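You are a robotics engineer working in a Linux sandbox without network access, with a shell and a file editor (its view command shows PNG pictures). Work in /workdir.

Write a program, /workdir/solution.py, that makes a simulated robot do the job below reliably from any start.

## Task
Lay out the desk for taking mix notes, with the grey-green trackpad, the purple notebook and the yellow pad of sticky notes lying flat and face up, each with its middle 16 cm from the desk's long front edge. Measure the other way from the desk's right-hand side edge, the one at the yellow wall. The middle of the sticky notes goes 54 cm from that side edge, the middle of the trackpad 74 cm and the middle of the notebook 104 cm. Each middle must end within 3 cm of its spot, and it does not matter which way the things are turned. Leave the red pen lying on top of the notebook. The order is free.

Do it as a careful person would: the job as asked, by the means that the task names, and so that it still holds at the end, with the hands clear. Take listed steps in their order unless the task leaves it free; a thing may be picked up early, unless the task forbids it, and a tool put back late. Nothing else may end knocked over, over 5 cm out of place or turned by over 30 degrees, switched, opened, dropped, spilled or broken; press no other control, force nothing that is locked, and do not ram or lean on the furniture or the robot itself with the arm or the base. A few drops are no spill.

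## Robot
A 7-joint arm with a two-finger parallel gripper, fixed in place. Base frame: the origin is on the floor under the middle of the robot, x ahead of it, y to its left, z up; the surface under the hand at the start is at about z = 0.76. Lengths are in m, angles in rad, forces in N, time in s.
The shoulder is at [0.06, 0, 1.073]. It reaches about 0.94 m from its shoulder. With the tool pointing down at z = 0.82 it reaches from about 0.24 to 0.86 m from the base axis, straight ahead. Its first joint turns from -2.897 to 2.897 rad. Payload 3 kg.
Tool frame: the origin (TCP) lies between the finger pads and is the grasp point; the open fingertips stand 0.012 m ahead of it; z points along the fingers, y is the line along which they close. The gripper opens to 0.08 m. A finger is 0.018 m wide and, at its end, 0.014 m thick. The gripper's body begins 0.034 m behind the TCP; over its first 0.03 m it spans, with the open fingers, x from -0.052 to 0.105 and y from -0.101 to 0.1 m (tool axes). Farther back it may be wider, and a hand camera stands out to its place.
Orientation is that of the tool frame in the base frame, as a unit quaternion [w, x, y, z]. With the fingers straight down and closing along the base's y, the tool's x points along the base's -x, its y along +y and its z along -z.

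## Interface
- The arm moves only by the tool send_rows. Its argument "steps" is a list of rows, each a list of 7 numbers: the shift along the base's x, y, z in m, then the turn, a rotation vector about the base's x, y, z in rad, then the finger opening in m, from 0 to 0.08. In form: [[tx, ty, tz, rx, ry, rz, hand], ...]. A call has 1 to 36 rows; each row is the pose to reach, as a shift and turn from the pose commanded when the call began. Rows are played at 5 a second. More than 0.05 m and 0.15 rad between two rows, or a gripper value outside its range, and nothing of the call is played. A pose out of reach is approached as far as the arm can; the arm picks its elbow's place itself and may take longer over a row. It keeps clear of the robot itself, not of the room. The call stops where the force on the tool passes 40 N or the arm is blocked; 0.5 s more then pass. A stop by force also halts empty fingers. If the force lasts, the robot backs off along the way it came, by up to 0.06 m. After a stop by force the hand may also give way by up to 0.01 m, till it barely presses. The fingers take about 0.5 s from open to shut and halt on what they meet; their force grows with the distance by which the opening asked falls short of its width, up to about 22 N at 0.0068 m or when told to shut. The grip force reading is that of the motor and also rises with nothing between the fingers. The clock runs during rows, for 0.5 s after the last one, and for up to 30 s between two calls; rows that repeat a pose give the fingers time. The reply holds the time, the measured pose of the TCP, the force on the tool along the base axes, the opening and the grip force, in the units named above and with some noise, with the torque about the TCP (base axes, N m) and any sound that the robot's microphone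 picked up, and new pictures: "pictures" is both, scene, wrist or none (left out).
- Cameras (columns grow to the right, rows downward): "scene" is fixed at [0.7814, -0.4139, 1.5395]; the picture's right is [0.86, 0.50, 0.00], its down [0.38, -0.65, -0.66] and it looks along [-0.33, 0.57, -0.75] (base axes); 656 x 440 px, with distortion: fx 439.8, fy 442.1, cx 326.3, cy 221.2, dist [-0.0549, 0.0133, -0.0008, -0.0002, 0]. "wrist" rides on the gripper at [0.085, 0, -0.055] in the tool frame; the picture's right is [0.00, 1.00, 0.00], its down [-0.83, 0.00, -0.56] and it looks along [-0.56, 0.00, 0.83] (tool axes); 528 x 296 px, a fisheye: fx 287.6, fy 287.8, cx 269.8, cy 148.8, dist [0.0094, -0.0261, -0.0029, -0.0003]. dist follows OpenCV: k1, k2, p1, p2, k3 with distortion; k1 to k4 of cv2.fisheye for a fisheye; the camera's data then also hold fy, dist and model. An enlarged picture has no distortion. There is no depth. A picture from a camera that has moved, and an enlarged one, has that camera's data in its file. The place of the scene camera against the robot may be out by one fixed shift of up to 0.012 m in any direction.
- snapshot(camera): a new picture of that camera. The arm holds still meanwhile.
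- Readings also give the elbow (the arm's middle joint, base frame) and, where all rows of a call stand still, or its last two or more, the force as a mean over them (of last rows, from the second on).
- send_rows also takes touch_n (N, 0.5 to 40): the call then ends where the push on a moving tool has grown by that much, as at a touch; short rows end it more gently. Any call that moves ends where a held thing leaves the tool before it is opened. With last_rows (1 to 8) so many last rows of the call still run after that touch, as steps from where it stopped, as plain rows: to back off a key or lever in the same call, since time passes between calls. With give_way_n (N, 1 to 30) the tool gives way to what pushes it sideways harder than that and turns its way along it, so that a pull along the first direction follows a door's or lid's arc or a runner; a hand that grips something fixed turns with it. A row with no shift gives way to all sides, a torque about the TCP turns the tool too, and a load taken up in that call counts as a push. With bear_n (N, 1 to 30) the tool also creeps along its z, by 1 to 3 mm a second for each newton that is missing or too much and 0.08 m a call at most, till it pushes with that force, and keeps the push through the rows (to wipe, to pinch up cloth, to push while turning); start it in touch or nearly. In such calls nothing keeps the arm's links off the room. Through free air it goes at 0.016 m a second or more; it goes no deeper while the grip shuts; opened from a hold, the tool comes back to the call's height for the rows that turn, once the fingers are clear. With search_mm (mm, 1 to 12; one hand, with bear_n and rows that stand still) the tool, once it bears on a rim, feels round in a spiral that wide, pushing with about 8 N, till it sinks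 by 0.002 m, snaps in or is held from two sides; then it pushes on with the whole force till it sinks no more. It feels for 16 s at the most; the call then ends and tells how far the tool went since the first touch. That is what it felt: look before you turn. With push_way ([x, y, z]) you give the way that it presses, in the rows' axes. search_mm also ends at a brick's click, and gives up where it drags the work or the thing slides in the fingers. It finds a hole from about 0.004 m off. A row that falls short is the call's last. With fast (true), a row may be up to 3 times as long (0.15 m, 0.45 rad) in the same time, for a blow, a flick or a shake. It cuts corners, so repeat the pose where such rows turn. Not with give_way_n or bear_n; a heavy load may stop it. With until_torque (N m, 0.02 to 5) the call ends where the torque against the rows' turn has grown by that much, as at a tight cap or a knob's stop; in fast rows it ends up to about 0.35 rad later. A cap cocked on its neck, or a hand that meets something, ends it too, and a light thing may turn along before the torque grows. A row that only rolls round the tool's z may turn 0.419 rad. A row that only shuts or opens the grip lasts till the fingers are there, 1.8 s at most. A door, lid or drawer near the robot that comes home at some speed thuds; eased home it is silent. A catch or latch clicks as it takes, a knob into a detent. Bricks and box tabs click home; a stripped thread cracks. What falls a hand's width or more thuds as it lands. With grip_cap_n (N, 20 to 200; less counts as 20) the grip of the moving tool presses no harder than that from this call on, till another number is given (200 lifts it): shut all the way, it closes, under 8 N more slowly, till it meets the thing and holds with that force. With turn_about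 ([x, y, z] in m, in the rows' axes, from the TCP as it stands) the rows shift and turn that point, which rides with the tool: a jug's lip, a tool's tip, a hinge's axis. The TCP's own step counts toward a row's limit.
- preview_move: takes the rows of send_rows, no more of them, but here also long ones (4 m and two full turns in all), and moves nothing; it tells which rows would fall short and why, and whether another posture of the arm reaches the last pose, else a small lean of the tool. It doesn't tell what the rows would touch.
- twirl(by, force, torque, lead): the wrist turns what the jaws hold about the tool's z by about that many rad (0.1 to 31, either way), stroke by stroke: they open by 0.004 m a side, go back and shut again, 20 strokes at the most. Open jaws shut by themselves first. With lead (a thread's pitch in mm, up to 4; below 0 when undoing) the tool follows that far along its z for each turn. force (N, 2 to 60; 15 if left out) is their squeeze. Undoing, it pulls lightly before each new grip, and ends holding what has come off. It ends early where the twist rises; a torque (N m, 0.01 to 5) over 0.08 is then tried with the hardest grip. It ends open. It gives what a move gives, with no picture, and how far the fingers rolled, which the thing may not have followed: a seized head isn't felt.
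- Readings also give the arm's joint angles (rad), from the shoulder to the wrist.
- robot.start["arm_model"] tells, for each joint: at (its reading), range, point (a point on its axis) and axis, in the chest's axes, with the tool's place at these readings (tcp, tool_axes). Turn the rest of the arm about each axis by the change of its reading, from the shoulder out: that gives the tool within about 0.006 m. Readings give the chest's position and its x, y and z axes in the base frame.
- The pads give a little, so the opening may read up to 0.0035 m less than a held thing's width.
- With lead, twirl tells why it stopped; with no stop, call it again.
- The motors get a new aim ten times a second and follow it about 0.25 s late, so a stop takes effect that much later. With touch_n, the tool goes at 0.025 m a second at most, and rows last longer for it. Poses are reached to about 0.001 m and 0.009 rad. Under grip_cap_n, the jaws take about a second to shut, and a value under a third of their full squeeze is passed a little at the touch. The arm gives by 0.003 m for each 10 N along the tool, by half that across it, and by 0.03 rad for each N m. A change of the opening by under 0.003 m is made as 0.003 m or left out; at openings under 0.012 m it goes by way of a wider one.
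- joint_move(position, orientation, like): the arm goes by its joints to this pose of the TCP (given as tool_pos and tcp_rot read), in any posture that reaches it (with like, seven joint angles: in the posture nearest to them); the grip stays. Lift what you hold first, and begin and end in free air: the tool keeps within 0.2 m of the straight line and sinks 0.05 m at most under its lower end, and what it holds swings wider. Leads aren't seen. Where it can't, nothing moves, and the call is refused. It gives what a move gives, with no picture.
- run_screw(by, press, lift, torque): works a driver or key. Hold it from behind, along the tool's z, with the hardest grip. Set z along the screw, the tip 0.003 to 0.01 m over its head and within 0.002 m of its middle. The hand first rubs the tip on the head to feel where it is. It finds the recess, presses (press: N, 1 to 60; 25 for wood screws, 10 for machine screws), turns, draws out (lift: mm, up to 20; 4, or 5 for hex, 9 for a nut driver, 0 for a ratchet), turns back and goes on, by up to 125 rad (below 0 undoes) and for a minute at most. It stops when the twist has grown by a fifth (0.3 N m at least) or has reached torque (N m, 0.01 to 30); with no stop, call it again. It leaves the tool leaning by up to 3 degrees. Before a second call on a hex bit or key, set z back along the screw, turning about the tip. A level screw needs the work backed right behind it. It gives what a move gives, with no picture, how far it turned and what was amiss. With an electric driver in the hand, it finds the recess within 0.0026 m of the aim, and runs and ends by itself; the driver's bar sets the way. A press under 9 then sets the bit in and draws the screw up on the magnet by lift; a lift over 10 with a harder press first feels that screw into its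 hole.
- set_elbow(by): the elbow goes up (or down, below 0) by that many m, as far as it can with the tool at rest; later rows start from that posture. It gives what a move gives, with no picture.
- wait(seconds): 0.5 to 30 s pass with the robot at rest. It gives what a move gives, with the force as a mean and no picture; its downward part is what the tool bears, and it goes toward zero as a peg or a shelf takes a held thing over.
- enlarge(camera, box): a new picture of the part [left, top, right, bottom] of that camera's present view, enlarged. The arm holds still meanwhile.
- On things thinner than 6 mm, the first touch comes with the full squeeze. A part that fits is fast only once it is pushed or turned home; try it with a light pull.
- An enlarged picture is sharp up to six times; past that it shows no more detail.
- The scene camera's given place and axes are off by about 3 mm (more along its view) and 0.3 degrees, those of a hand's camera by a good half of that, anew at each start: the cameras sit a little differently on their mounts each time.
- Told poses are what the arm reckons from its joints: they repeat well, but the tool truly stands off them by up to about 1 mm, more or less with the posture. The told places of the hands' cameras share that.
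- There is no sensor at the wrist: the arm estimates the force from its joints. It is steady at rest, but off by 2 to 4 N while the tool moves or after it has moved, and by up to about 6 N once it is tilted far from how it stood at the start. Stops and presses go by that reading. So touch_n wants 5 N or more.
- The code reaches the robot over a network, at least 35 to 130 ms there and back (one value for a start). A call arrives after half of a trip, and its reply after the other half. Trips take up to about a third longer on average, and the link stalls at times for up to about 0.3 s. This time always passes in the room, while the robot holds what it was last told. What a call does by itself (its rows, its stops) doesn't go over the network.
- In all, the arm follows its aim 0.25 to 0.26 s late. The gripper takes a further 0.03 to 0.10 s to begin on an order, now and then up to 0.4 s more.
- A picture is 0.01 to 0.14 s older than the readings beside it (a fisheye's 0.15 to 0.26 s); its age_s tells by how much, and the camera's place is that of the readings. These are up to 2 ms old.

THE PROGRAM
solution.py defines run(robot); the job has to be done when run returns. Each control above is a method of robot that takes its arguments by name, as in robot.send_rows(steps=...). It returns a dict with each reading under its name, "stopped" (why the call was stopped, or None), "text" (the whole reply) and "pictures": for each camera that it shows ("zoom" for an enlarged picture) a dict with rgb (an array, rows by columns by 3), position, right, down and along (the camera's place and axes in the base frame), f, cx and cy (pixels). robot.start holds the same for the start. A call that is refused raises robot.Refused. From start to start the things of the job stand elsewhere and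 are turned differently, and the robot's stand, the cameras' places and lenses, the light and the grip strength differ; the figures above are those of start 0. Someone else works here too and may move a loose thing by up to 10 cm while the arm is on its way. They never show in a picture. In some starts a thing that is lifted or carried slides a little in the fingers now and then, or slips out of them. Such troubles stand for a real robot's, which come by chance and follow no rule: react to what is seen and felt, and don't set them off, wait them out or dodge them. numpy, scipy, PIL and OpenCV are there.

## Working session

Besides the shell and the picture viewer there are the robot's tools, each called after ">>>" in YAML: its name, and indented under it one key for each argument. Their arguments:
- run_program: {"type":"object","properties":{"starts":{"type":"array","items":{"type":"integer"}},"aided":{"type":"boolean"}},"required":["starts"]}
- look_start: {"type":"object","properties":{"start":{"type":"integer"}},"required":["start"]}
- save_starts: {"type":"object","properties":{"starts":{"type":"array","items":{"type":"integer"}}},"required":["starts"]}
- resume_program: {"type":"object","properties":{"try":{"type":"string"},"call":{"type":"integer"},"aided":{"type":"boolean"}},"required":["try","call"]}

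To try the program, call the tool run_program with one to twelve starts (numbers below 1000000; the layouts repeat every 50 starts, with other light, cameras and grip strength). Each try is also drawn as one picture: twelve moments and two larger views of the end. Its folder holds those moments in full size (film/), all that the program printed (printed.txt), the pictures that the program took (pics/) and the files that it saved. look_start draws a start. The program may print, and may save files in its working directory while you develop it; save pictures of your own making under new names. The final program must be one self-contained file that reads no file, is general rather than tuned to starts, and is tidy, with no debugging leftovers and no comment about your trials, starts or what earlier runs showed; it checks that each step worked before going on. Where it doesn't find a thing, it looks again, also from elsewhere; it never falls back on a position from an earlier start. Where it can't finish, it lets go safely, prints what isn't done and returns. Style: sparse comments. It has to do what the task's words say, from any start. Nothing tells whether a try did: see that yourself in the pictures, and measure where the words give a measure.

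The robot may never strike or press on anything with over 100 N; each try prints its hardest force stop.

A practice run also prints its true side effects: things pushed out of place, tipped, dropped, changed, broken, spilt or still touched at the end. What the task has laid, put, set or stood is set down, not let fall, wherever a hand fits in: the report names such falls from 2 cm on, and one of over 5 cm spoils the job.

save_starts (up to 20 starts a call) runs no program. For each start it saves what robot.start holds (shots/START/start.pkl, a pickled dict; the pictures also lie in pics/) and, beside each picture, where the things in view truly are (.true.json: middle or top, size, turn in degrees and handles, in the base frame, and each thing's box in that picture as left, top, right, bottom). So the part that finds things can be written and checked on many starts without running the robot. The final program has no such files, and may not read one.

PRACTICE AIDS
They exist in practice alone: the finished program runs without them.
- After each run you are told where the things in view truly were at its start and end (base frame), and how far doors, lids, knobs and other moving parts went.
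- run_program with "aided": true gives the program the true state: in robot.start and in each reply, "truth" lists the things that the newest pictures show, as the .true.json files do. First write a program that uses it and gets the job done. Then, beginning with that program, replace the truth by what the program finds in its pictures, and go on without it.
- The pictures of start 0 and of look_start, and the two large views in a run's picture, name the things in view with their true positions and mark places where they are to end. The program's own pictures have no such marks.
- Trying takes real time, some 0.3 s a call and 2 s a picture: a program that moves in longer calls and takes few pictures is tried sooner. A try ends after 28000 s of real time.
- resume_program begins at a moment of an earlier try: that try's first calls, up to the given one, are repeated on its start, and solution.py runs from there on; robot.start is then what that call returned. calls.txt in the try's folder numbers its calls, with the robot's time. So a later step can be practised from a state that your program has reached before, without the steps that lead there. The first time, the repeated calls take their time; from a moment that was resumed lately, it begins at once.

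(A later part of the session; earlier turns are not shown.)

```bash
cd /workdir && ls && wc -l src/*.py && cat build.sh && cat src/a_head.py src/b_arm.py src/c_shapes.py
```

```text
__pycache__
build.sh
dev
pics
runs
shots
solution.py
src
src_old
start0
summ.py
   74 src/a_head.py
  103 src/b_arm.py
   57 src/c_shapes.py
  302 src/d_vision.py
  260 src/e_plan.py
  240 src/f_job.py
 1036 total
#!/bin/bash
cd /workdir; cat src/*.py > solution.py; [ "$1" = dev ] && cat dev/wrap.py >> solution.py; python3 -m py_compile solution.py && wc -l solution.py
"""Lay out the desk for mix notes: slide trackpad, notebook and sticky notes to
their spots and lay the pen on the notebook."""
from dataclasses import dataclass, replace
from functools import lru_cache
from itertools import product

import cv2
import numpy as np
from scipy import ndimage
from scipy.optimize import least_squares
from scipy.spatial.transform import Rotation

DESK_Z = 0.76
SHOULDER = np.array([0.06, 0.0, 1.073])
TIP = 0.0125  # fingertips ahead of the TCP
OPEN = 0.08
FRONT_GAP = 0.16
SIDE_GAP = {"sticky notes": 0.54, "trackpad": 0.74, "notebook": 1.04}
ORDER = ("notebook", "pen", "sticky notes", "trackpad")
CLOSE, GOOD = 0.009, 0.02  # misses that need no move, and that still count as in place
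ROOM = 0.04  # kept free round things that the fingers must still get at
SKIM, CARRY, HOVER = 0.002, 0.028, 0.08  # heights of the fingertips
PRESS = 0.003  # aimed this far into a thing, the fingers bear on it with about 7 N
SIZE = {  # length, width, height
    "notebook": (0.21, 0.155, 0.013),
    "trackpad": (0.16, 0.115, 0.009),
    "sticky notes": (0.076, 0.076, 0.01),
    "pen": (0.142, 0.012, 0.01),
    "keyboard": (0.419, 0.115, 0.007),
    "ball": (0.046, 0.046, 0.044),
}
PEN_BARREL = (0.08, 0.008, 0.006)  # the red part
PEN_OFFSET = 0.023  # from its middle to the middle of the pen
BALL_RADIUS, BALL_HEIGHT = 0.0275, 0.035
TRACKBALL = (0.155, 0.106, 0.031)  # the ball's housing without its low flanks
SYNTH = (0.4, 1.2, 0.062)


class Trouble(Exception):
    """A step did not go as planned."""


class Moved(Trouble):
    """A thing no longer lies where it was seen."""

    def __init__(self, name):
        super().__init__(f"the {name} may have been moved")
        self.name = name


def unit(angle):
    return np.array([np.cos(angle), np.sin(angle)])


def heading(vector):
    return float(np.arctan2(vector[1], vector[0]))


def left_of(vector):
    return np.array([-vector[1], vector[0]])


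def wrap(angle, period=2 * np.pi):
    return (angle + period / 2) % period - period / 2


def length(vector):
    return float(np.linalg.norm(vector))


def azimuth(point):
    return heading(np.asarray(point)[:2] - SHOULDER[:2])

DEBUG = {}

# ---------------------------------------------------------------- the arm

@dataclass
class Pose:
    """TCP, turn about the vertical, and the horizontal way the fingers lean (rad)."""
    pos: np.ndarray
    yaw: float
    lean: np.ndarray

    @property
    def rot(self):
        lean = Rotation.from_rotvec([self.lean[1], -self.lean[0], 0.0])
        return lean * Rotation.from_euler("yz", [np.pi, self.yaw])

    def shifted(self, xy=(0.0, 0.0), z=0.0):
        return replace(self, pos=self.pos + [xy[0], xy[1], z])

    def towards(self, other, share):
        return Pose(self.pos + share * (other.pos - self.pos),
                    self.yaw + share * (other.yaw - self.yaw),
                    self.lean + share * (other.lean - self.lean))

    def in_reach(self):
        along = self.rot.apply([0.0, 0.0, 1.0])
        flange = self.pos - 0.207 * along - SHOULDER
        axial = flange @ along
        wrist = np.hypot(length(flange - axial * along) - 0.088, axial)
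        return 0.25 < wrist < 0.711 and -1.75 < self.yaw - azimuth(self.pos) < 3.35


def wrist_yaw(yaw, point):
    """The same direction, counted within the range of the last joint."""
    middle = azimuth(point) + 0.8
    return middle + wrap(yaw - middle)


class Arm:
    def __init__(self, robot):
        self.robot = robot
        self.reply = robot.start
        self.pose = self.measured(0.0)
        self.grip = OPEN
        camera = robot.start["pictures"]["wrist"]
        to_tool = self.pose.rot.inv()
        self.camera_at = to_tool.apply(camera["position"] - self.pose.pos)
        along = to_tool.apply(camera["along"])
        self.camera_tilt = float(np.arctan2(-along[0], along[2]))

    def measured(self, near_yaw):
        w, x, y, z = self.reply["tcp_rot"]
        rot = Rotation.from_quat([x, y, z, w])
        along = rot.apply([0.0, 0.0, 1.0])
        lean = np.arccos(np.clip(-along[2], -1, 1)) * unit(heading(along))
        upright = Rotation.from_rotvec([-lean[1], lean[0], 0.0]) * rot
        yaw = heading(upright.apply([-1.0, 0.0, 0.0]))
        return Pose(np.array(self.reply["tool_pos"], float), near_yaw + wrap(yaw - near_yaw), lean)

    def play(self, poses, grip, **options):
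        """One call; False where it was stopped or fell short."""
        back = self.pose.rot.inv()
        rows = [[*map(float, p.pos - self.pose.pos), *map(float, (p.rot * back).as_rotvec()),
                 float(grip)] for p in poses]
        self.reply = self.robot.send_rows(steps=rows, **options)
        self.grip = grip
        if self.reply["stopped"] or "out of reach" in self.reply["text"]:
            self.pose = self.measured(min(poses, key=lambda p: length(
                p.pos - self.reply["tool_pos"])).yaw)
            return False
        self.pose = poses[-1]
        return True

    def go(self, *targets, grip=None, step=0.04, hold=0, **options):
        poses, last = [], self.pose
        for target in targets:
            turn = abs(target.yaw - last.yaw) + length(target.lean - last.lean)
            count = int(np.ceil(max(length(target.pos - last.pos) / step, turn / 0.13, 1)))
            poses += [last.towards(target, (i + 1) / count) for i in range(count)]
            last = target
        poses += [last] * hold
        grip = self.grip if grip is None else grip
        while poses:
            count = 36 if abs(last.yaw - self.pose.yaw) < 2 else 20
            if not self.play(poses[:count], grip, **options):
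                return False
            poses = poses[count:]
        return True

    def photo(self):
        return View(self.robot.snapshot(camera="wrist")["pictures"]["wrist"], self.pose, self.grip)

    def viewpoint(self, target, distance, tilt=0.15, yaw=None):
        """A pose from which the camera sees the target, as steeply as the reach allows."""
        yaw = azimuth(target) if yaw is None else wrist_yaw(yaw, target)
        ahead, out = unit(yaw), unit(azimuth(target))
        for slant in np.arange(0.0, 1.0, 0.04):
            pose = Pose(np.zeros(3), yaw, (tilt - self.camera_tilt) * ahead + slant * out)
            sight = pose.rot.apply([-np.sin(self.camera_tilt), 0.0, np.cos(self.camera_tilt)])
            pose.pos = np.array([*target[:2], DESK_Z]) - distance * sight - pose.rot.apply(self.camera_at)
            if pose.in_reach():
                return pose
        raise Trouble("no viewpoint within reach")


# ---------------------------------------------------------------- shapes

@dataclass
class Box:
    """A thing lying `base` over the desk; its length runs along `angle`."""
    centre: np.ndarray
    angle: float
    size: tuple
    base: float = 0.0

    @property
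    def top(self):
        return self.base + self.size[2]

    @property
    def axes(self):
        return np.array([unit(self.angle), left_of(unit(self.angle))])

    @property
    def half(self):
        return np.array(self.size[:2]) / 2

    def sides(self):
        """Outward normal, distance from the middle and half length of each side."""
        return [(sign * self.axes[k], self.half[k], self.half[1 - k])
                for k, sign in product((0, 1), (1, -1))]

    def outside(self, xy):
        return (np.abs((xy - self.centre) @ self.axes.T) - self.half).max(-1)

    def distance(self, points):
        return np.maximum(self.outside(points[..., :2]), points[..., 2] - DESK_Z - self.top)

    def gap(self, other, centres):
        """Free space to another box, were this one at each of the centres."""
        axes = np.vstack([self.axes, other.axes])
        reach = sum(np.abs(axes @ box.axes.T) @ box.half for box in (self, other))
        return (np.abs((centres - other.centre) @ axes.T) - reach).max(-1)


@dataclass
class Desk:
    """Origin at the front right corner; `along` runs to the left, `back` away from the robot."""
    corner: np.ndarray
    back: np.ndarray

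    @property
    def along(self):
        return left_of(self.back)

    def point(self, u, v):
        return self.corner + np.multiply.outer(u, self.along) + np.multiply.outer(v, self.back)

    def measure(self, xy):
        return (xy - self.corner) @ np.array([self.along, self.back]).T
```

```bash
cd /workdir && cat src/d_vision.py
```

```text
# ---------------------------------------------------------------- seeing

def ramp(value, low, high):
    return np.clip((value - low) / (high - low), 0, 1)


def chroma(rgb):
    """Log ratios of red and of blue to green."""
    log = np.log(rgb + 6)
    return log[..., 0] - log[..., 1], log[..., 2] - log[..., 1]


def likeness(name, rgb):
    """How much each pixel has the colour of the named thing, 0 to 1."""
    r, b = chroma(rgb)
    bright = rgb[..., 1]
    if name in ("notebook", "ball"):
        return ramp(r, 0.06, 0.22) * ramp(b, 0.12, 0.34)
    if name == "trackpad":
        return (ramp(-(r + b) / 2, 0.04, 0.12) * ramp(-b, 0.06, 0.18)
                * ramp(b - r, -0.68, -0.56) * ramp(bright, 235, 215))
    if name == "sticky notes":
        pale = ramp(bright, 200, 235) * ramp(-b, 0.1, 0.2)
        return np.maximum(ramp(r - b, 0.35, 0.5), pale) * ramp(r, 0.32, 0.22) * ramp(b, -1.1, -0.9)
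    if name == "pen":
        return (ramp(r, 0.3, 0.55) * ramp(b / (abs(r) + 0.01), 0.7, 0.4) * ramp(b, -0.5, -0.35)
                * ramp(rgb[..., 0] - bright, 12, 28))
    if name == "keyboard":
        frame = ramp(b - r, 0.2, 0.45) * ramp(r, 0.1, 0.0)
        return cv2.morphologyEx(frame, cv2.MORPH_CLOSE, np.ones((15, 15), np.uint8))
    if name == "wall":
        return ramp(r, 0.35, 0.55) * ramp(-b, 0.2, 0.35)
    if name == "floor":
        return ramp(0.4 * r - b, 0.0, 0.16) * ramp(r, -0.05, 0.03)
    raise KeyError(name)


class View:
    """A wrist picture that can be read at any places in the room."""

    def __init__(self, picture, pose, grip):
        self.picture = picture
        self.eye = np.asarray(picture["position"], float)
        self.rgb = cv2.GaussianBlur(picture["rgb"].astype(np.float32), (0, 0), 0.7)
        self.maps = {}
        hidden = np.zeros(self.rgb.shape[:2], np.uint8)
        for side in (1, -1):
            finger = [(x, side * (grip / 2 + y), z) for x, (y, z) in product((-0.011, 0.011), (
                (0, TIP), (0.015, TIP), (0, -0.006), (0.027, -0.022), (0.027, -0.034), (0.01, -0.034)))]
            outline = np.stack(self.project(pose.pos + pose.rot.apply(finger)), -1)
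            cv2.fillConvexPoly(hidden, cv2.convexHull(outline.astype(np.int32)), 1)
        self.clear = 1 - cv2.dilate(hidden, np.ones((17, 17), np.uint8))

    def project(self, points):
        camera = self.picture
        x, y, z = ((points - self.eye) @ np.asarray(camera[k]) for k in ("right", "down", "along"))
        radius = np.hypot(x, y) + 1e-9
        angle = np.minimum(np.arctan2(radius, z), 1.4)
        bent = angle * np.polyval([*camera["dist"][::-1], 1.0], angle ** 2) / radius
        return camera["cx"] + camera["f"] * bent * x, camera["cy"] + camera["fy"] * bent * y

    def overlooks(self, box):
        return length(self.eye[:2] - box.centre) < 1.35 * (self.eye[2] - DESK_Z)

    def balanced(self, gains):
        self.rgb, self.maps = self.rgb * np.float32(gains), {}
        return self

    def read(self, xy, height, name=None):
        """Colour, or likeness to a thing, at a grid of places, and which of them are in sight."""
        if name and name not in self.maps:
            self.maps[name] = likeness(name, self.rgb)
        points = np.concatenate([xy, np.full((*xy.shape[:-1], 1), DESK_Z + height)], -1)
        x, y = (c.astype(np.float32) for c in self.project(points))
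        image = self.maps[name] if name else self.rgb
        return (cv2.remap(image, x, y, cv2.INTER_LINEAR, borderMode=cv2.BORDER_REPLICATE),
                cv2.remap(self.clear, x, y, cv2.INTER_NEAREST) > 0)


def grid(origin, first, firsts, second, seconds):
    return (origin + np.multiply.outer(firsts, first)[:, None]
            + np.multiply.outer(seconds, second)[None])


def colour_map(views, name, xy, height):
    """Mean likeness over the views, and where any of them saw."""
    total = count = 0.0
    for view in views:
        like, seen = view.read(xy, height, name)
        total, count = total + like * seen, count + seen
    return total / np.maximum(count, 1), count > 0


def best_step(profiles, width):
    """Index and size of the largest fall in each row."""
    kernel = np.r_[np.ones(width), 0.0, -np.ones(width)] / width
    falls = ndimage.correlate1d(profiles, kernel, axis=-1, mode="nearest")
    return falls.argmax(-1), falls.max(-1)


def find_front_edge(views):
    """Unit normal into the desk and offset of its front edge, or None."""
    span = np.arange(-0.9, 0.9, 0.006)
    xy = grid(np.zeros(2), unit(0), span[span > -0.1], unit(np.pi / 2), span)
    floor, seen = colour_map(views, "floor", xy, 0.0)
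    seen &= colour_map(views, "wall", xy, 0.0)[0] < 0.3
    places, votes = xy[seen], floor[seen] - 0.5
    band = np.r_[np.ones(16), -np.ones(16)]
    found = []
    for angle in np.radians(np.arange(-75, 75.1, 1.0)):
        bins = np.clip(places @ unit(angle) / 0.006, 0, 150).astype(int)
        score = ndimage.correlate1d(np.bincount(bins, votes, 151), band)[30:125]
        found.append((score.max(), angle, (score.argmax() + 30) * 0.006))
    _, angle, offset = max(found)
    for reach in (0.05, 0.02):
        normal, across = unit(angle), np.arange(-reach, reach, 0.001)
        marks = []
        for view in views:
            # from before the edge the desk's front face would pass for its top
            if view.eye[:2] @ normal < offset - 0.01:
                continue
            along = view.eye[:2] @ left_of(normal) + np.arange(-0.55, 0.55, 0.002)
            xy = grid(offset * normal, left_of(normal), along, normal, across)
            rgb, seen = view.read(xy, 0.0)
            r, b = chroma(cv2.blur(rgb, (1, 9)))
            index, size = best_step(np.clip(0.5 * r - b, -0.3, 0.6), 8)
            good = np.flatnonzero(seen.all(1) & (size > 0.06))[::4]
            marks += list(xy[good, index[good]])
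        if len(marks) < 30:
            return None
        marks = np.array(marks)
        fit = least_squares(lambda p: marks @ unit(p[0]) - p[1], [angle, offset],
                            loss="cauchy", f_scale=reach / 10)
        angle, offset = fit.x
    return (unit(angle), offset) if (abs(fit.fun) < 0.004).sum() >= 30 else None


def find_side_edge(views, desk):
    """Where the desk ends at the yellow wall, measured along it, or None."""
    u, v = np.arange(-1.3, 0.5, 0.002), np.arange(0.03, 0.6, 0.005)
    xy = grid(desk.corner, desk.back, v, desk.along, u)
    ends = []
    for view in views:
        wall, seen = view.read(xy, 0.0, "wall")
        index, size = best_step(wall, 20)
        good = ndimage.minimum_filter1d(seen, 21, axis=1)[np.arange(len(v)), index] & (size > 0.6)
        # the wall's colour bleeds into the dark desk; its brightness ends more sharply
        red = view.read(xy, 0.0)[0][..., 0]
        falls = ndimage.correlate1d(red, [1, 1, 1, 0, -1, -1, -1], axis=1)
        falls[abs(u - u[index, None] + 0.004) > 0.016] = -np.inf
        ends += list(u[falls.argmax(1)[good]])
    # things on the desk hide the edge and so seem to lie beyond it: take the nearest line
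    ends = np.sort(ends)[::-1]
    for end in ends:
        close = ends[(ends <= end) & (ends > end - 0.007)]
        if len(close) >= 12:
            return float(np.median(ends[abs(ends - np.median(close)) < 0.006]))
    return None


def white_balance(views, desk):
    """Gains that make the desk's top grey."""
    xy = grid(desk.corner, desk.along, np.arange(0.4, 1.4, 0.01),
              desk.back, np.arange(0.03, 0.33, 0.01))
    r, b = chroma(np.vstack([rgb[seen] for rgb, seen in (view.read(xy, 0.0) for view in views)]))
    return np.exp([-np.median(r), 0.0, -np.median(b)])


def find_synth(view, desk):
    """The synthesiser, from the front of its white keys, or None."""
    u, v = np.arange(0.5, 1.2, 0.004), np.arange(0.7, 0.3, -0.001)
    rgb, seen = view.read(grid(desk.corner, desk.along, u, desk.back, v), SYNTH[2] - 0.008)
    white = rgb.min(-1)
    index, size = best_step(white / np.percentile(white, 85), 8)
    seen = ndimage.minimum_filter1d(seen, 25, axis=1)[np.arange(len(u)), index]
    fronts = v[index[seen & (size > 0.45)]]
    if len(fronts) < 25 or (abs(fronts - np.median(fronts)) < 0.005).mean() < 0.6:
        return None
    return Box(desk.point(1.0, np.median(fronts) + SYNTH[0] / 2), heading(desk.back), SYNTH)


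def match_box(views, name, xy, size, angles, allowed):
    """Score and place of the best patch of the thing's colour with other colours round it."""
    like, seen = colour_map(views, name, xy, size[2])
    votes = ((like - 0.25) * seen).astype(np.float32)
    cell, ring = length(xy[1, 0] - xy[0, 0]), 0.014
    count = int(np.hypot(size[0] / 2 + ring, size[1] / 2 + ring) / cell) + 1
    steps = np.arange(-count, count + 1)
    patch = grid(np.zeros(2), xy[1, 0] - xy[0, 0], steps, xy[0, 1] - xy[0, 0], steps)
    best = (-np.inf, None)
    for angle in angles:
        out = Box(np.zeros(2), angle, size).outside(patch)
        body = ramp(out, cell / 2, -cell / 2)
        inner, outer = body * (out > -ring), ramp(out, 0.0, 0.005) * (out < ring)
        kernel = 0.5 * body / body.sum() + inner / inner.sum() - outer / outer.sum()
        score = cv2.filter2D(votes, -1, kernel.astype(np.float32), borderType=cv2.BORDER_CONSTANT)
        at = np.unravel_index((score * allowed).argmax(), score.shape)
        if score[at] > best[0]:
            best = (float(score[at]), Box(xy[at], float(angle), size))
    return best


def edge_marks(view, name, box, reach):
    """For each side, the places where the thing's colour ends, and how many could be seen."""
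    across = np.arange(-reach, reach, 0.0005)
    found = []
    for normal, offset, half in box.sides():
        middle = box.centre + offset * normal
        along = np.arange(-max(half - 0.008, 0.001), max(half - 0.008, 0.001), 0.001)
        xy = grid(middle, left_of(normal), along, normal, across)
        faces_eye = (view.eye[:2] - middle) @ normal > 0
        like, seen = view.read(xy, box.top - faces_eye * min(box.size[2] / 2, 0.005), name)
        index, size = best_step(cv2.blur(like, (1, 7)), 8)
        good = np.flatnonzero(seen.all(1) & (size > 0.2))
        found.append((xy[good, index[good]], int(seen.all(1).sum())))
    return found


def still_there(view, name, box):
    """Whether the thing has its outline at the box, as far as the view shows it."""
    if name == "pen":
        box = Box(box.centre - PEN_OFFSET * unit(box.angle), box.angle, PEN_BARREL, box.base)
    counts = np.array([(len(marks), seen) for marks, seen in edge_marks(view, name, box, 0.008)])
    return all(seen < 25 or good > 0.4 * seen for good, seen in counts.reshape(2, 2, 2).sum(1))


def fit_outline(view, name, box):
    """The box moved onto the edges seen in one view, or None if too few are seen."""
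    for reach in (0.014, 0.008):
        marks = [marks[::3] for marks, _ in edge_marks(view, name, box, reach)]
        sides = np.repeat(np.arange(4), [len(m) for m in marks])
        if np.bincount(sides // 2, minlength=2).min() < 6:
            return None
        marks = np.vstack(marks)
        turns = np.array([0, np.pi, np.pi / 2, -np.pi / 2])[sides]

        def misfit(p):
            off = ((marks - p[:2]) * unit(p[2] + turns).T).sum(1) - box.half[sides // 2] - p[3]
            return np.r_[off, 2 * p[3]]

        p = least_squares(misfit, [*box.centre, box.angle, 0.0], loss="soft_l1", f_scale=0.001).x
        box = Box(p[:2], float(p[2]), box.size)
    return box if still_there(view, name, box) else None


def fit_pen(view, barrel):
    """The whole pen from its red barrel; a metal ring and the dark grip lie toward the point."""
    along, across = np.arange(-0.11, 0.11, 0.001), np.arange(-0.014, 0.0141, 0.001)
    centre, angle = barrel.centre, barrel.angle
    for _ in range(3):
        xy = grid(centre, unit(angle), along, left_of(unit(angle)), across)
        rgb, seen = view.read(xy, barrel.top)
        weight = likeness("pen", rgb) * seen * (abs(along) < 0.06)[:, None]
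        width = weight.sum(1)
        rows = np.flatnonzero(width > 0.4 * np.median(width[abs(along) < 0.035]) + 0.5)
        if len(rows) < 45 or not seen[rows[0] - 4:rows[-1] + 5, len(across) // 2].all():
            return None
        slope, shift = np.polyfit(along[rows], weight[rows] @ across / width[rows], 1)
        middle = along[rows[[0, -1]]].mean()
        centre = centre + middle * unit(angle) + (shift + slope * middle) * left_of(unit(angle))
        angle += np.arctan(slope)
    shade = np.log(rgb.sum(-1) + 20)
    flanks = shade[:, :4].mean(1, keepdims=True), shade[:, -4:].mean(1, keepdims=True)
    core = shade[:, abs(across) < 0.0045]
    ridge = np.maximum(core - np.maximum(*flanks), np.minimum(*flanks) - core).clip(0).max(1)
    ridge = np.minimum(ridge, 0.5) * seen.all(1)
    red = chroma(rgb)[0][:, abs(across) < 0.003].mean(1)
    ring = ndimage.median_filter(red, 15) - red
    ahead, behind = (ridge[abs(side * along - 0.074) < 0.02].mean()
                     + 2 * ring[abs(side * along - 0.009) < 0.003].max() for side in (1, -1))
    if behind > ahead:
        angle += np.pi
    return Box(centre + PEN_OFFSET * unit(angle), float(wrap(angle)), SIZE["pen"], barrel.base)


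def find_thing(views, name, desk, known, near=None):
    """The named thing, anywhere on the desk's front part or round a given place, or None."""
    size = PEN_BARREL if name == "pen" else SIZE[name]
    cell = 0.003 if name == "pen" else 0.004
    angles = np.arange(0, np.pi, 0.08)
    if name in ("keyboard", "ball"):
        angles = heading(desk.along) + np.arange(-0.2, 0.21, 0.05)
    if near is None:
        u, v = np.arange(0.36, 1.65, cell), np.arange(-0.05, 0.56, cell)
    else:
        reach = size[0] / 2 + 0.14
        u, v = (np.arange(c - reach, c + reach, cell) for c in desk.measure(near))
    xy = grid(desk.corner, desk.along, u, desk.back, v)
    allowed = known["notebook"].outside(xy) > 0.03 if name == "ball" and "notebook" in known else 1
    score, box = match_box(views, name, xy, size, angles, allowed)
    DEBUG[name] = score
    if score < 0.55:
        return None
    if name == "pen":
        box.base = max([thing.top for other, thing in known.items()
                        if other != name and thing.outside(box.centre) < 0], default=0.0)
    for view in sorted(views, key=lambda view: length(view.eye[:2] - box.centre)):
        fitted = fit_pen(view, box) if name == "pen" else fit_outline(view, name, box)
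        if fitted is not None:
            return fitted
    return None
```

```bash
cd /workdir && cat src/e_plan.py
```

```text
# ---------------------------------------------------------------- planning

@dataclass
class Move:
    """Poses from the first contact to the last, the finger opening, and the way to let off."""
    poses: list
    grip: float
    off: tuple = (0.0, 0.0)


@lru_cache
def hand_points(grip):
    """Points on the fingers, the body and the camera, in the tool frame."""
    finger = ((0.0, 0.005, 0.0145), (0.004, 0.009, 0.0145), (0.01, 0.009, 0.0145),
              (0.018, 0.009, 0.0145), (0.027, 0.009, 0.021), (0.036, 0.009, 0.026))
    body = ((0.046, 0.018), (0.058, 0.026), (0.08, 0.033))
    points = [(a * wide, side * (grip / 2 + b * thick), rise) for (rise, wide, thick), a, b, side
              in product(finger, (-1, 0, 1), (0, 0.5, 1), (1, -1))]
    points += [(a * wide, y, rise) for (rise, wide), a, y
               in product(body, (-1, 0, 1), np.linspace(-0.102, 0.102, 19))]
    camera = ((-0.055, 0.06), (-0.042, 0.06), (-0.03, 0.06), (0.045, 0.07), (0.06, 0.07),
              (0.073, 0.073), (0.085, 0.066), (0.096, 0.059), (0.105, 0.07))
    points += [(x, y, rise) for (x, rise), y in product(camera, (-0.016, 0.0, 0.016))]
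    return np.array(points) * [1, 1, -1] + [0, 0, TIP]


def hand_at(pose, grip):
    return pose.pos + pose.rot.apply(hand_points(grip))


def stance(xy, height, yaw, pitch, roll, grip):
    """The pose with the fingertips round xy, the lowest of them this high over the desk."""
    lean = pitch * unit(yaw) + roll * left_of(unit(yaw))
    pose = Pose(np.zeros(3), wrist_yaw(yaw, xy), lean)
    tip = pose.rot.apply([0.0, 0.0, TIP])
    return pose.shifted(xy - tip[:2], DESK_Z + height - hand_at(pose, grip)[:, 2].min())


def beside(box, normal, xy, standoff, yaw, pitch, roll, grip):
    """The pose with the fingers just off one side of a box, level with xy along that side."""
    pose = stance(xy, 0.0, yaw, pitch, roll, grip)
    points = hand_at(pose, grip)
    low = points[points[:, 2] < DESK_Z + box.top + 0.005, :2]
    return pose.shifted((standoff - ((low - xy) @ normal).min()) * normal)


class Layout:
    """What is known of the desk, and the moves that it allows."""

    def __init__(self, desk):
        self.desk = desk
        self.things = {}
        self.synth = None

    def goal(self, name):
        return self.desk.point(SIDE_GAP[name], FRONT_GAP)

    def miss(self, name):
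        return length(self.things[name].centre - self.goal(name))

    def done(self, name, tolerance=CLOSE):
        if name not in self.things:
            return False
        if name != "pen":
            return self.miss(name) < tolerance
        return ("notebook" in self.things
                and length(self.things["pen"].centre - self.things["notebook"].centre) < 0.022 + tolerance)

    def obstacles(self, *but):
        boxes = {**self.things, "synth": self.synth}
        if "ball" in boxes:
            boxes["ball"] = Box(boxes["ball"].centre, heading(self.desk.back), TRACKBALL)
        return {name: box for name, box in boxes.items() if name not in but}

    def clearance(self, points, *but):
        gaps = [box.distance(points).min() for box in self.obstacles(*but).values()]
        if "ball" in self.things:
            ball = [*self.things["ball"].centre, DESK_Z + BALL_HEIGHT]
            gaps.append(np.linalg.norm(points - ball, axis=-1).min() - BALL_RADIUS)
        return min(gaps)

    def passable(self, poses, grip, margin, *but):
        """Whether the hand reaches these poses and clears all but the named things between."""
        if not all(pose.in_reach() and pose.shifted(z=HOVER).in_reach() for pose in poses):
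            return False
        for start, end in zip(poses, poses[1:] or poses):
            shares = np.linspace(0, 1, int(length(end.pos - start.pos) / 0.008) + 2)
            points = hand_at(start, grip) + np.outer(shares, end.pos - start.pos)[:, None]
            if self.clearance(points, *but) < margin:
                return False
        return True

    def load(self, name):
        """The thing and whatever rides on it."""
        pen = self.things.get("pen")
        return {name, "pen"} if pen and self.things[name].outside(pen.centre) < 0 else {name}

    def workable(self, name, poses, grip):
        return (self.passable(poses[:1], grip, 0.005, name)
                and self.passable(poses, grip, 0.005, *self.load(name)))

    def free(self, name, centres, *but):
        """Whether the thing could pass these places without closing in on others or the edge."""
        box = self.things[name]
        free = self.desk.measure(centres)[..., 1] > min(0.07, self.desk.measure(box.centre)[1] - 0.002)
        for other in self.obstacles(*self.load(name), *but).values():
            now = box.gap(other, box.centre)
            free &= box.gap(other, centres) > (min(0.01, now - 0.002) if now > 0.006 else now - 0.006)
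        return free

    def places(self, round_about):
        steps = np.arange(-0.45, 0.451, 0.01)
        return grid(round_about, self.desk.along, steps,
                    self.desk.back, steps[abs(steps) < 0.205]).reshape(-1, 2)

    def in_line(self, name, point, places, *but):
        shares = np.linspace(0, 1, 30)[:, None, None]
        return self.free(name, point + shares * (places - point), *but).all(0)

    def route(self, name, aim, *but):
        """The shortest free way for the thing with one bend at most, or None."""
        start = self.things[name].centre
        if self.in_line(name, start, aim[None], *but)[0]:
            return [aim]
        bends = self.places(aim)[::2]
        bends = bends[self.in_line(name, start, bends, *but) & self.in_line(name, aim, bends, *but)]
        if not len(bends):
            return None
        return [min(bends, key=lambda bend: length(bend - start) + length(bend - aim)), aim]

    def way_home(self, name):
        """The way to its spot, or as near as leaves room for the other work; None if it is there."""
        box, goal = self.things[name], self.goal(name)
        places = self.places(goal)
        reach = np.linalg.norm(places - SHOULDER[:2], axis=1)
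        places = places[(reach < max(0.75, length(goal - SHOULDER[:2]) + 0.02))
                        & (self.desk.measure(places)[:, 1] > 0.095) & self.free(name, places)]
        crowding = False
        for other in {"pen", "trackpad"} & set(self.things) - self.load(name):
            if not self.done(other, GOOD):
                zone = self.things[other]
                zone = replace(zone, size=(0.04, 0.012)) if other == "pen" else zone
                places = places[box.gap(zone, places) > ROOM]
                crowding |= box.gap(zone, box.centre) < 0.6 * ROOM
        if not len(places):
            return None
        places = places[np.argsort(np.linalg.norm(places - goal, axis=1))]
        way = self.route(name, places[0]) or list(places[self.in_line(name, box.centre, places)][:1])
        if not way or length(way[-1] - box.centre) < CLOSE:
            return None
        left = length(way[-1] - goal)
        return way if crowding or left < CLOSE or self.miss(name) - left > 0.025 else None

    def plan_drag(self, name, way):
        """Two fingertips on the thing's top, as near its middle as the arm reaches."""
        box = self.things[name]
        shifts = [np.zeros(2), *(corner - box.centre for corner in way)]
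        shifts[-1] = shifts[-1] + 0.004 * unit(heading(shifts[-1] - shifts[-2]))  # the arm gives
        steps = np.arange(-0.09, 0.091, 0.01)
        spots = grid(box.centre, box.axes[0], steps, box.axes[1], steps).reshape(-1, 2)
        spots = spots[(box.outside(spots) < -0.02) & (self.desk.measure(spots)[:, 1] > 0.04)]
        grip = 0.06 if name == "notebook" else 0.02
        options = product(spots, (0.0, 0.2, 0.35, 0.44), (0.0, 0.4, -0.4, 0.8, -0.8, 1.2, -1.2, 1.6))
        for spot, pitch, turn in sorted(options, key=lambda o: length(o[0] - box.centre)
                                        + 0.08 * o[1] + 0.01 * abs(o[2])):
            yaw = azimuth(spot) + turn
            if box.outside(spot + np.outer([1, -1], (grip / 2 + 0.02) * left_of(unit(yaw)))).max() > 0:
                continue
            pose = stance(spot, box.top - PRESS, yaw, pitch, 0.0, grip)
            poses = [pose.shifted(shift) for shift in shifts]
            if self.workable(name, poses, grip):
                return Move(poses, grip)
        return None

    def plan_push(self, name, aim):
        """Fingers behind an edge: spread ones steer best, shut ones fit into a narrow gap."""
        box = self.things[name]
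        to_aim = aim - box.centre
        for grip, slant, longest, aside in ((0.06, 0.3, 0.16, 0.0), (0.03, 0.15, 0.08, 0.0),
                                            (0.0, 0.0, 0.04, 0.0), (0.0, 0.0, 0.03, 0.02),
                                            (0.0, 0.0, 0.024, 0.04), (0.0, 0.0, 0.024, 0.058)):
            options = []
            for normal, offset, half in box.sides():
                way = unit(heading(-normal)
                           + np.clip(wrap(heading(to_aim) - heading(-normal)), -slant, slant))
                travels = np.arange(0.002, min(to_aim @ way, longest), 0.002)
                travel = 0.002 * self.free(name, box.centre + np.outer(travels, way)).cumprod().sum()
                if travel >= min(0.02, 0.5 * length(to_aim)) and half > grip / 2 + aside + 0.015:
                    options += [(travel, way, normal, box.centre + offset * normal + shift * left_of(normal))
                                for shift in {aside, -aside}]
            for travel, way, normal, xy in sorted(options, key=lambda option: -option[0]):
                yaws = [heading(normal), heading(-normal)] + [heading(self.desk.back)] * (grip == 0)
                rolls = (0.0,) if grip else (0.0, 0.1, -0.1, 0.18, -0.18)
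                # with the tips leading, the fingers meet the side below its upper edge
                leans = (-0.12, 0.0, 0.2, 0.35)
                for standoff, lean, roll, yaw in product((0.008, 0.004), leans, rolls, yaws):
                    pitch = lean * np.sign(unit(yaw) @ normal)
                    pose = beside(box, normal, xy, standoff, yaw, pitch, roll, grip)
                    touch = pose.shifted(-standoff * normal)
                    poses = [pose, touch, touch.shifted(travel * way)]
                    if self.workable(name, poses, grip):
                        return Move(poses, grip, 0.004 * normal)
        return None

    def plan_pry(self):
        """Where no finger fits behind the trackpad, swing one side forward about the other."""
        box = self.things["trackpad"]
        to_goal = unit(heading(self.goal("trackpad") - box.centre))
        options = []
        for normal, offset, half in box.sides():
            ahead = left_of(normal) * np.sign(left_of(normal) @ to_goal)
            if ahead @ to_goal < 0.7:
                continue
            xy = box.centre + offset * normal + (half - 0.032) * ahead
            for pitch, yaw in product((0.0, -0.1), (heading(-normal), heading(normal))):
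                roll = 0.21 * np.sign(-ahead @ left_of(unit(yaw)))
                pose = beside(box, normal, xy, 0.002, yaw, pitch, roll, 0.0)
                # the gap is barely a finger wide: come down before it and slide in
                mouth, pressed = pose.shifted(0.06 * ahead), pose.shifted(-0.007 * normal)
                poses = [mouth.shifted(-0.006 * normal), mouth, pose,
                         pressed, pressed.shifted(0.075 * (ahead - 0.35 * normal))]
                if self.passable(poses, 0.0, 0.0, "trackpad"):
                    room = self.clearance(hand_at(pose, 0.0), "trackpad", "ball") + 0.03 * pitch
                    options.append((room, Move(poses, 0.0, 0.004 * normal)))
        return max(options, key=lambda option: option[0])[1] if options else None

    def plan_carry(self, aim, height, angle):
        """Take the pen round the devices and lay it down, turned to the angle if the arm can."""
        pen = self.things["pen"]
        way = self.route("pen", aim, "notebook", "sticky notes") or [aim]
        yaws = sorted((pen.angle, pen.angle + np.pi), key=lambda yaw: abs(wrap(yaw - azimuth(pen.centre))))
        under = [name for name, box in self.things.items() if box.top == pen.base]
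        for (grip, margin), shift, pitch, share, yaw in product(
                ((0.036, 0.005), (0.024, 0.002)), (0.0, -0.02, 0.02), (0.0, 0.2, -0.2, 0.35, -0.35),
                (1.0, 0.5, 0.0), yaws):
            turn = share * wrap(angle - pen.angle, np.pi)
            pick = stance(pen.centre + shift * unit(pen.angle), pen.base + SKIM, yaw, pitch, 0.0, grip)
            place = stance(aim + shift * unit(pen.angle + turn), height + SKIM, yaw + turn, pitch, 0.0, grip)
            place.yaw = pick.yaw + turn
            lifted = [pick.shifted(corner - pen.centre, CARRY - pen.base) for corner in (pen.centre, *way)]
            poses = [pick, *lifted, place.shifted(z=CARRY - height), place]
            if (self.passable([pick], grip, margin, "pen", *under)
                    and self.passable(poses[1:], 0.012, 0.002, "pen", "notebook")):
                return Move(poses, grip)
        return None

    def plan_pen(self):
        """Lay the pen along the notebook; failing that, put it out of the notebook's way."""
        pen, notebook = self.things["pen"], self.things["notebook"]
        move = self.plan_carry(notebook.centre, notebook.top, notebook.angle)
        if move or self.done("notebook", GOOD):
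            return move
        places = self.places(pen.centre)
        places = places[self.free("pen", places)]
        stops = [replace(notebook, centre=c) for c in np.linspace(notebook.centre, self.goal("notebook"), 6)]
        for box in (*stops, *self.obstacles("pen").values()):
            places = places[pen.gap(box, places) > ROOM]
        aim = min(places, key=lambda place: length(place - pen.centre), default=pen.centre)
        return self.plan_carry(aim, 0.0, pen.angle) if length(aim - pen.centre) > 0.015 else None
```

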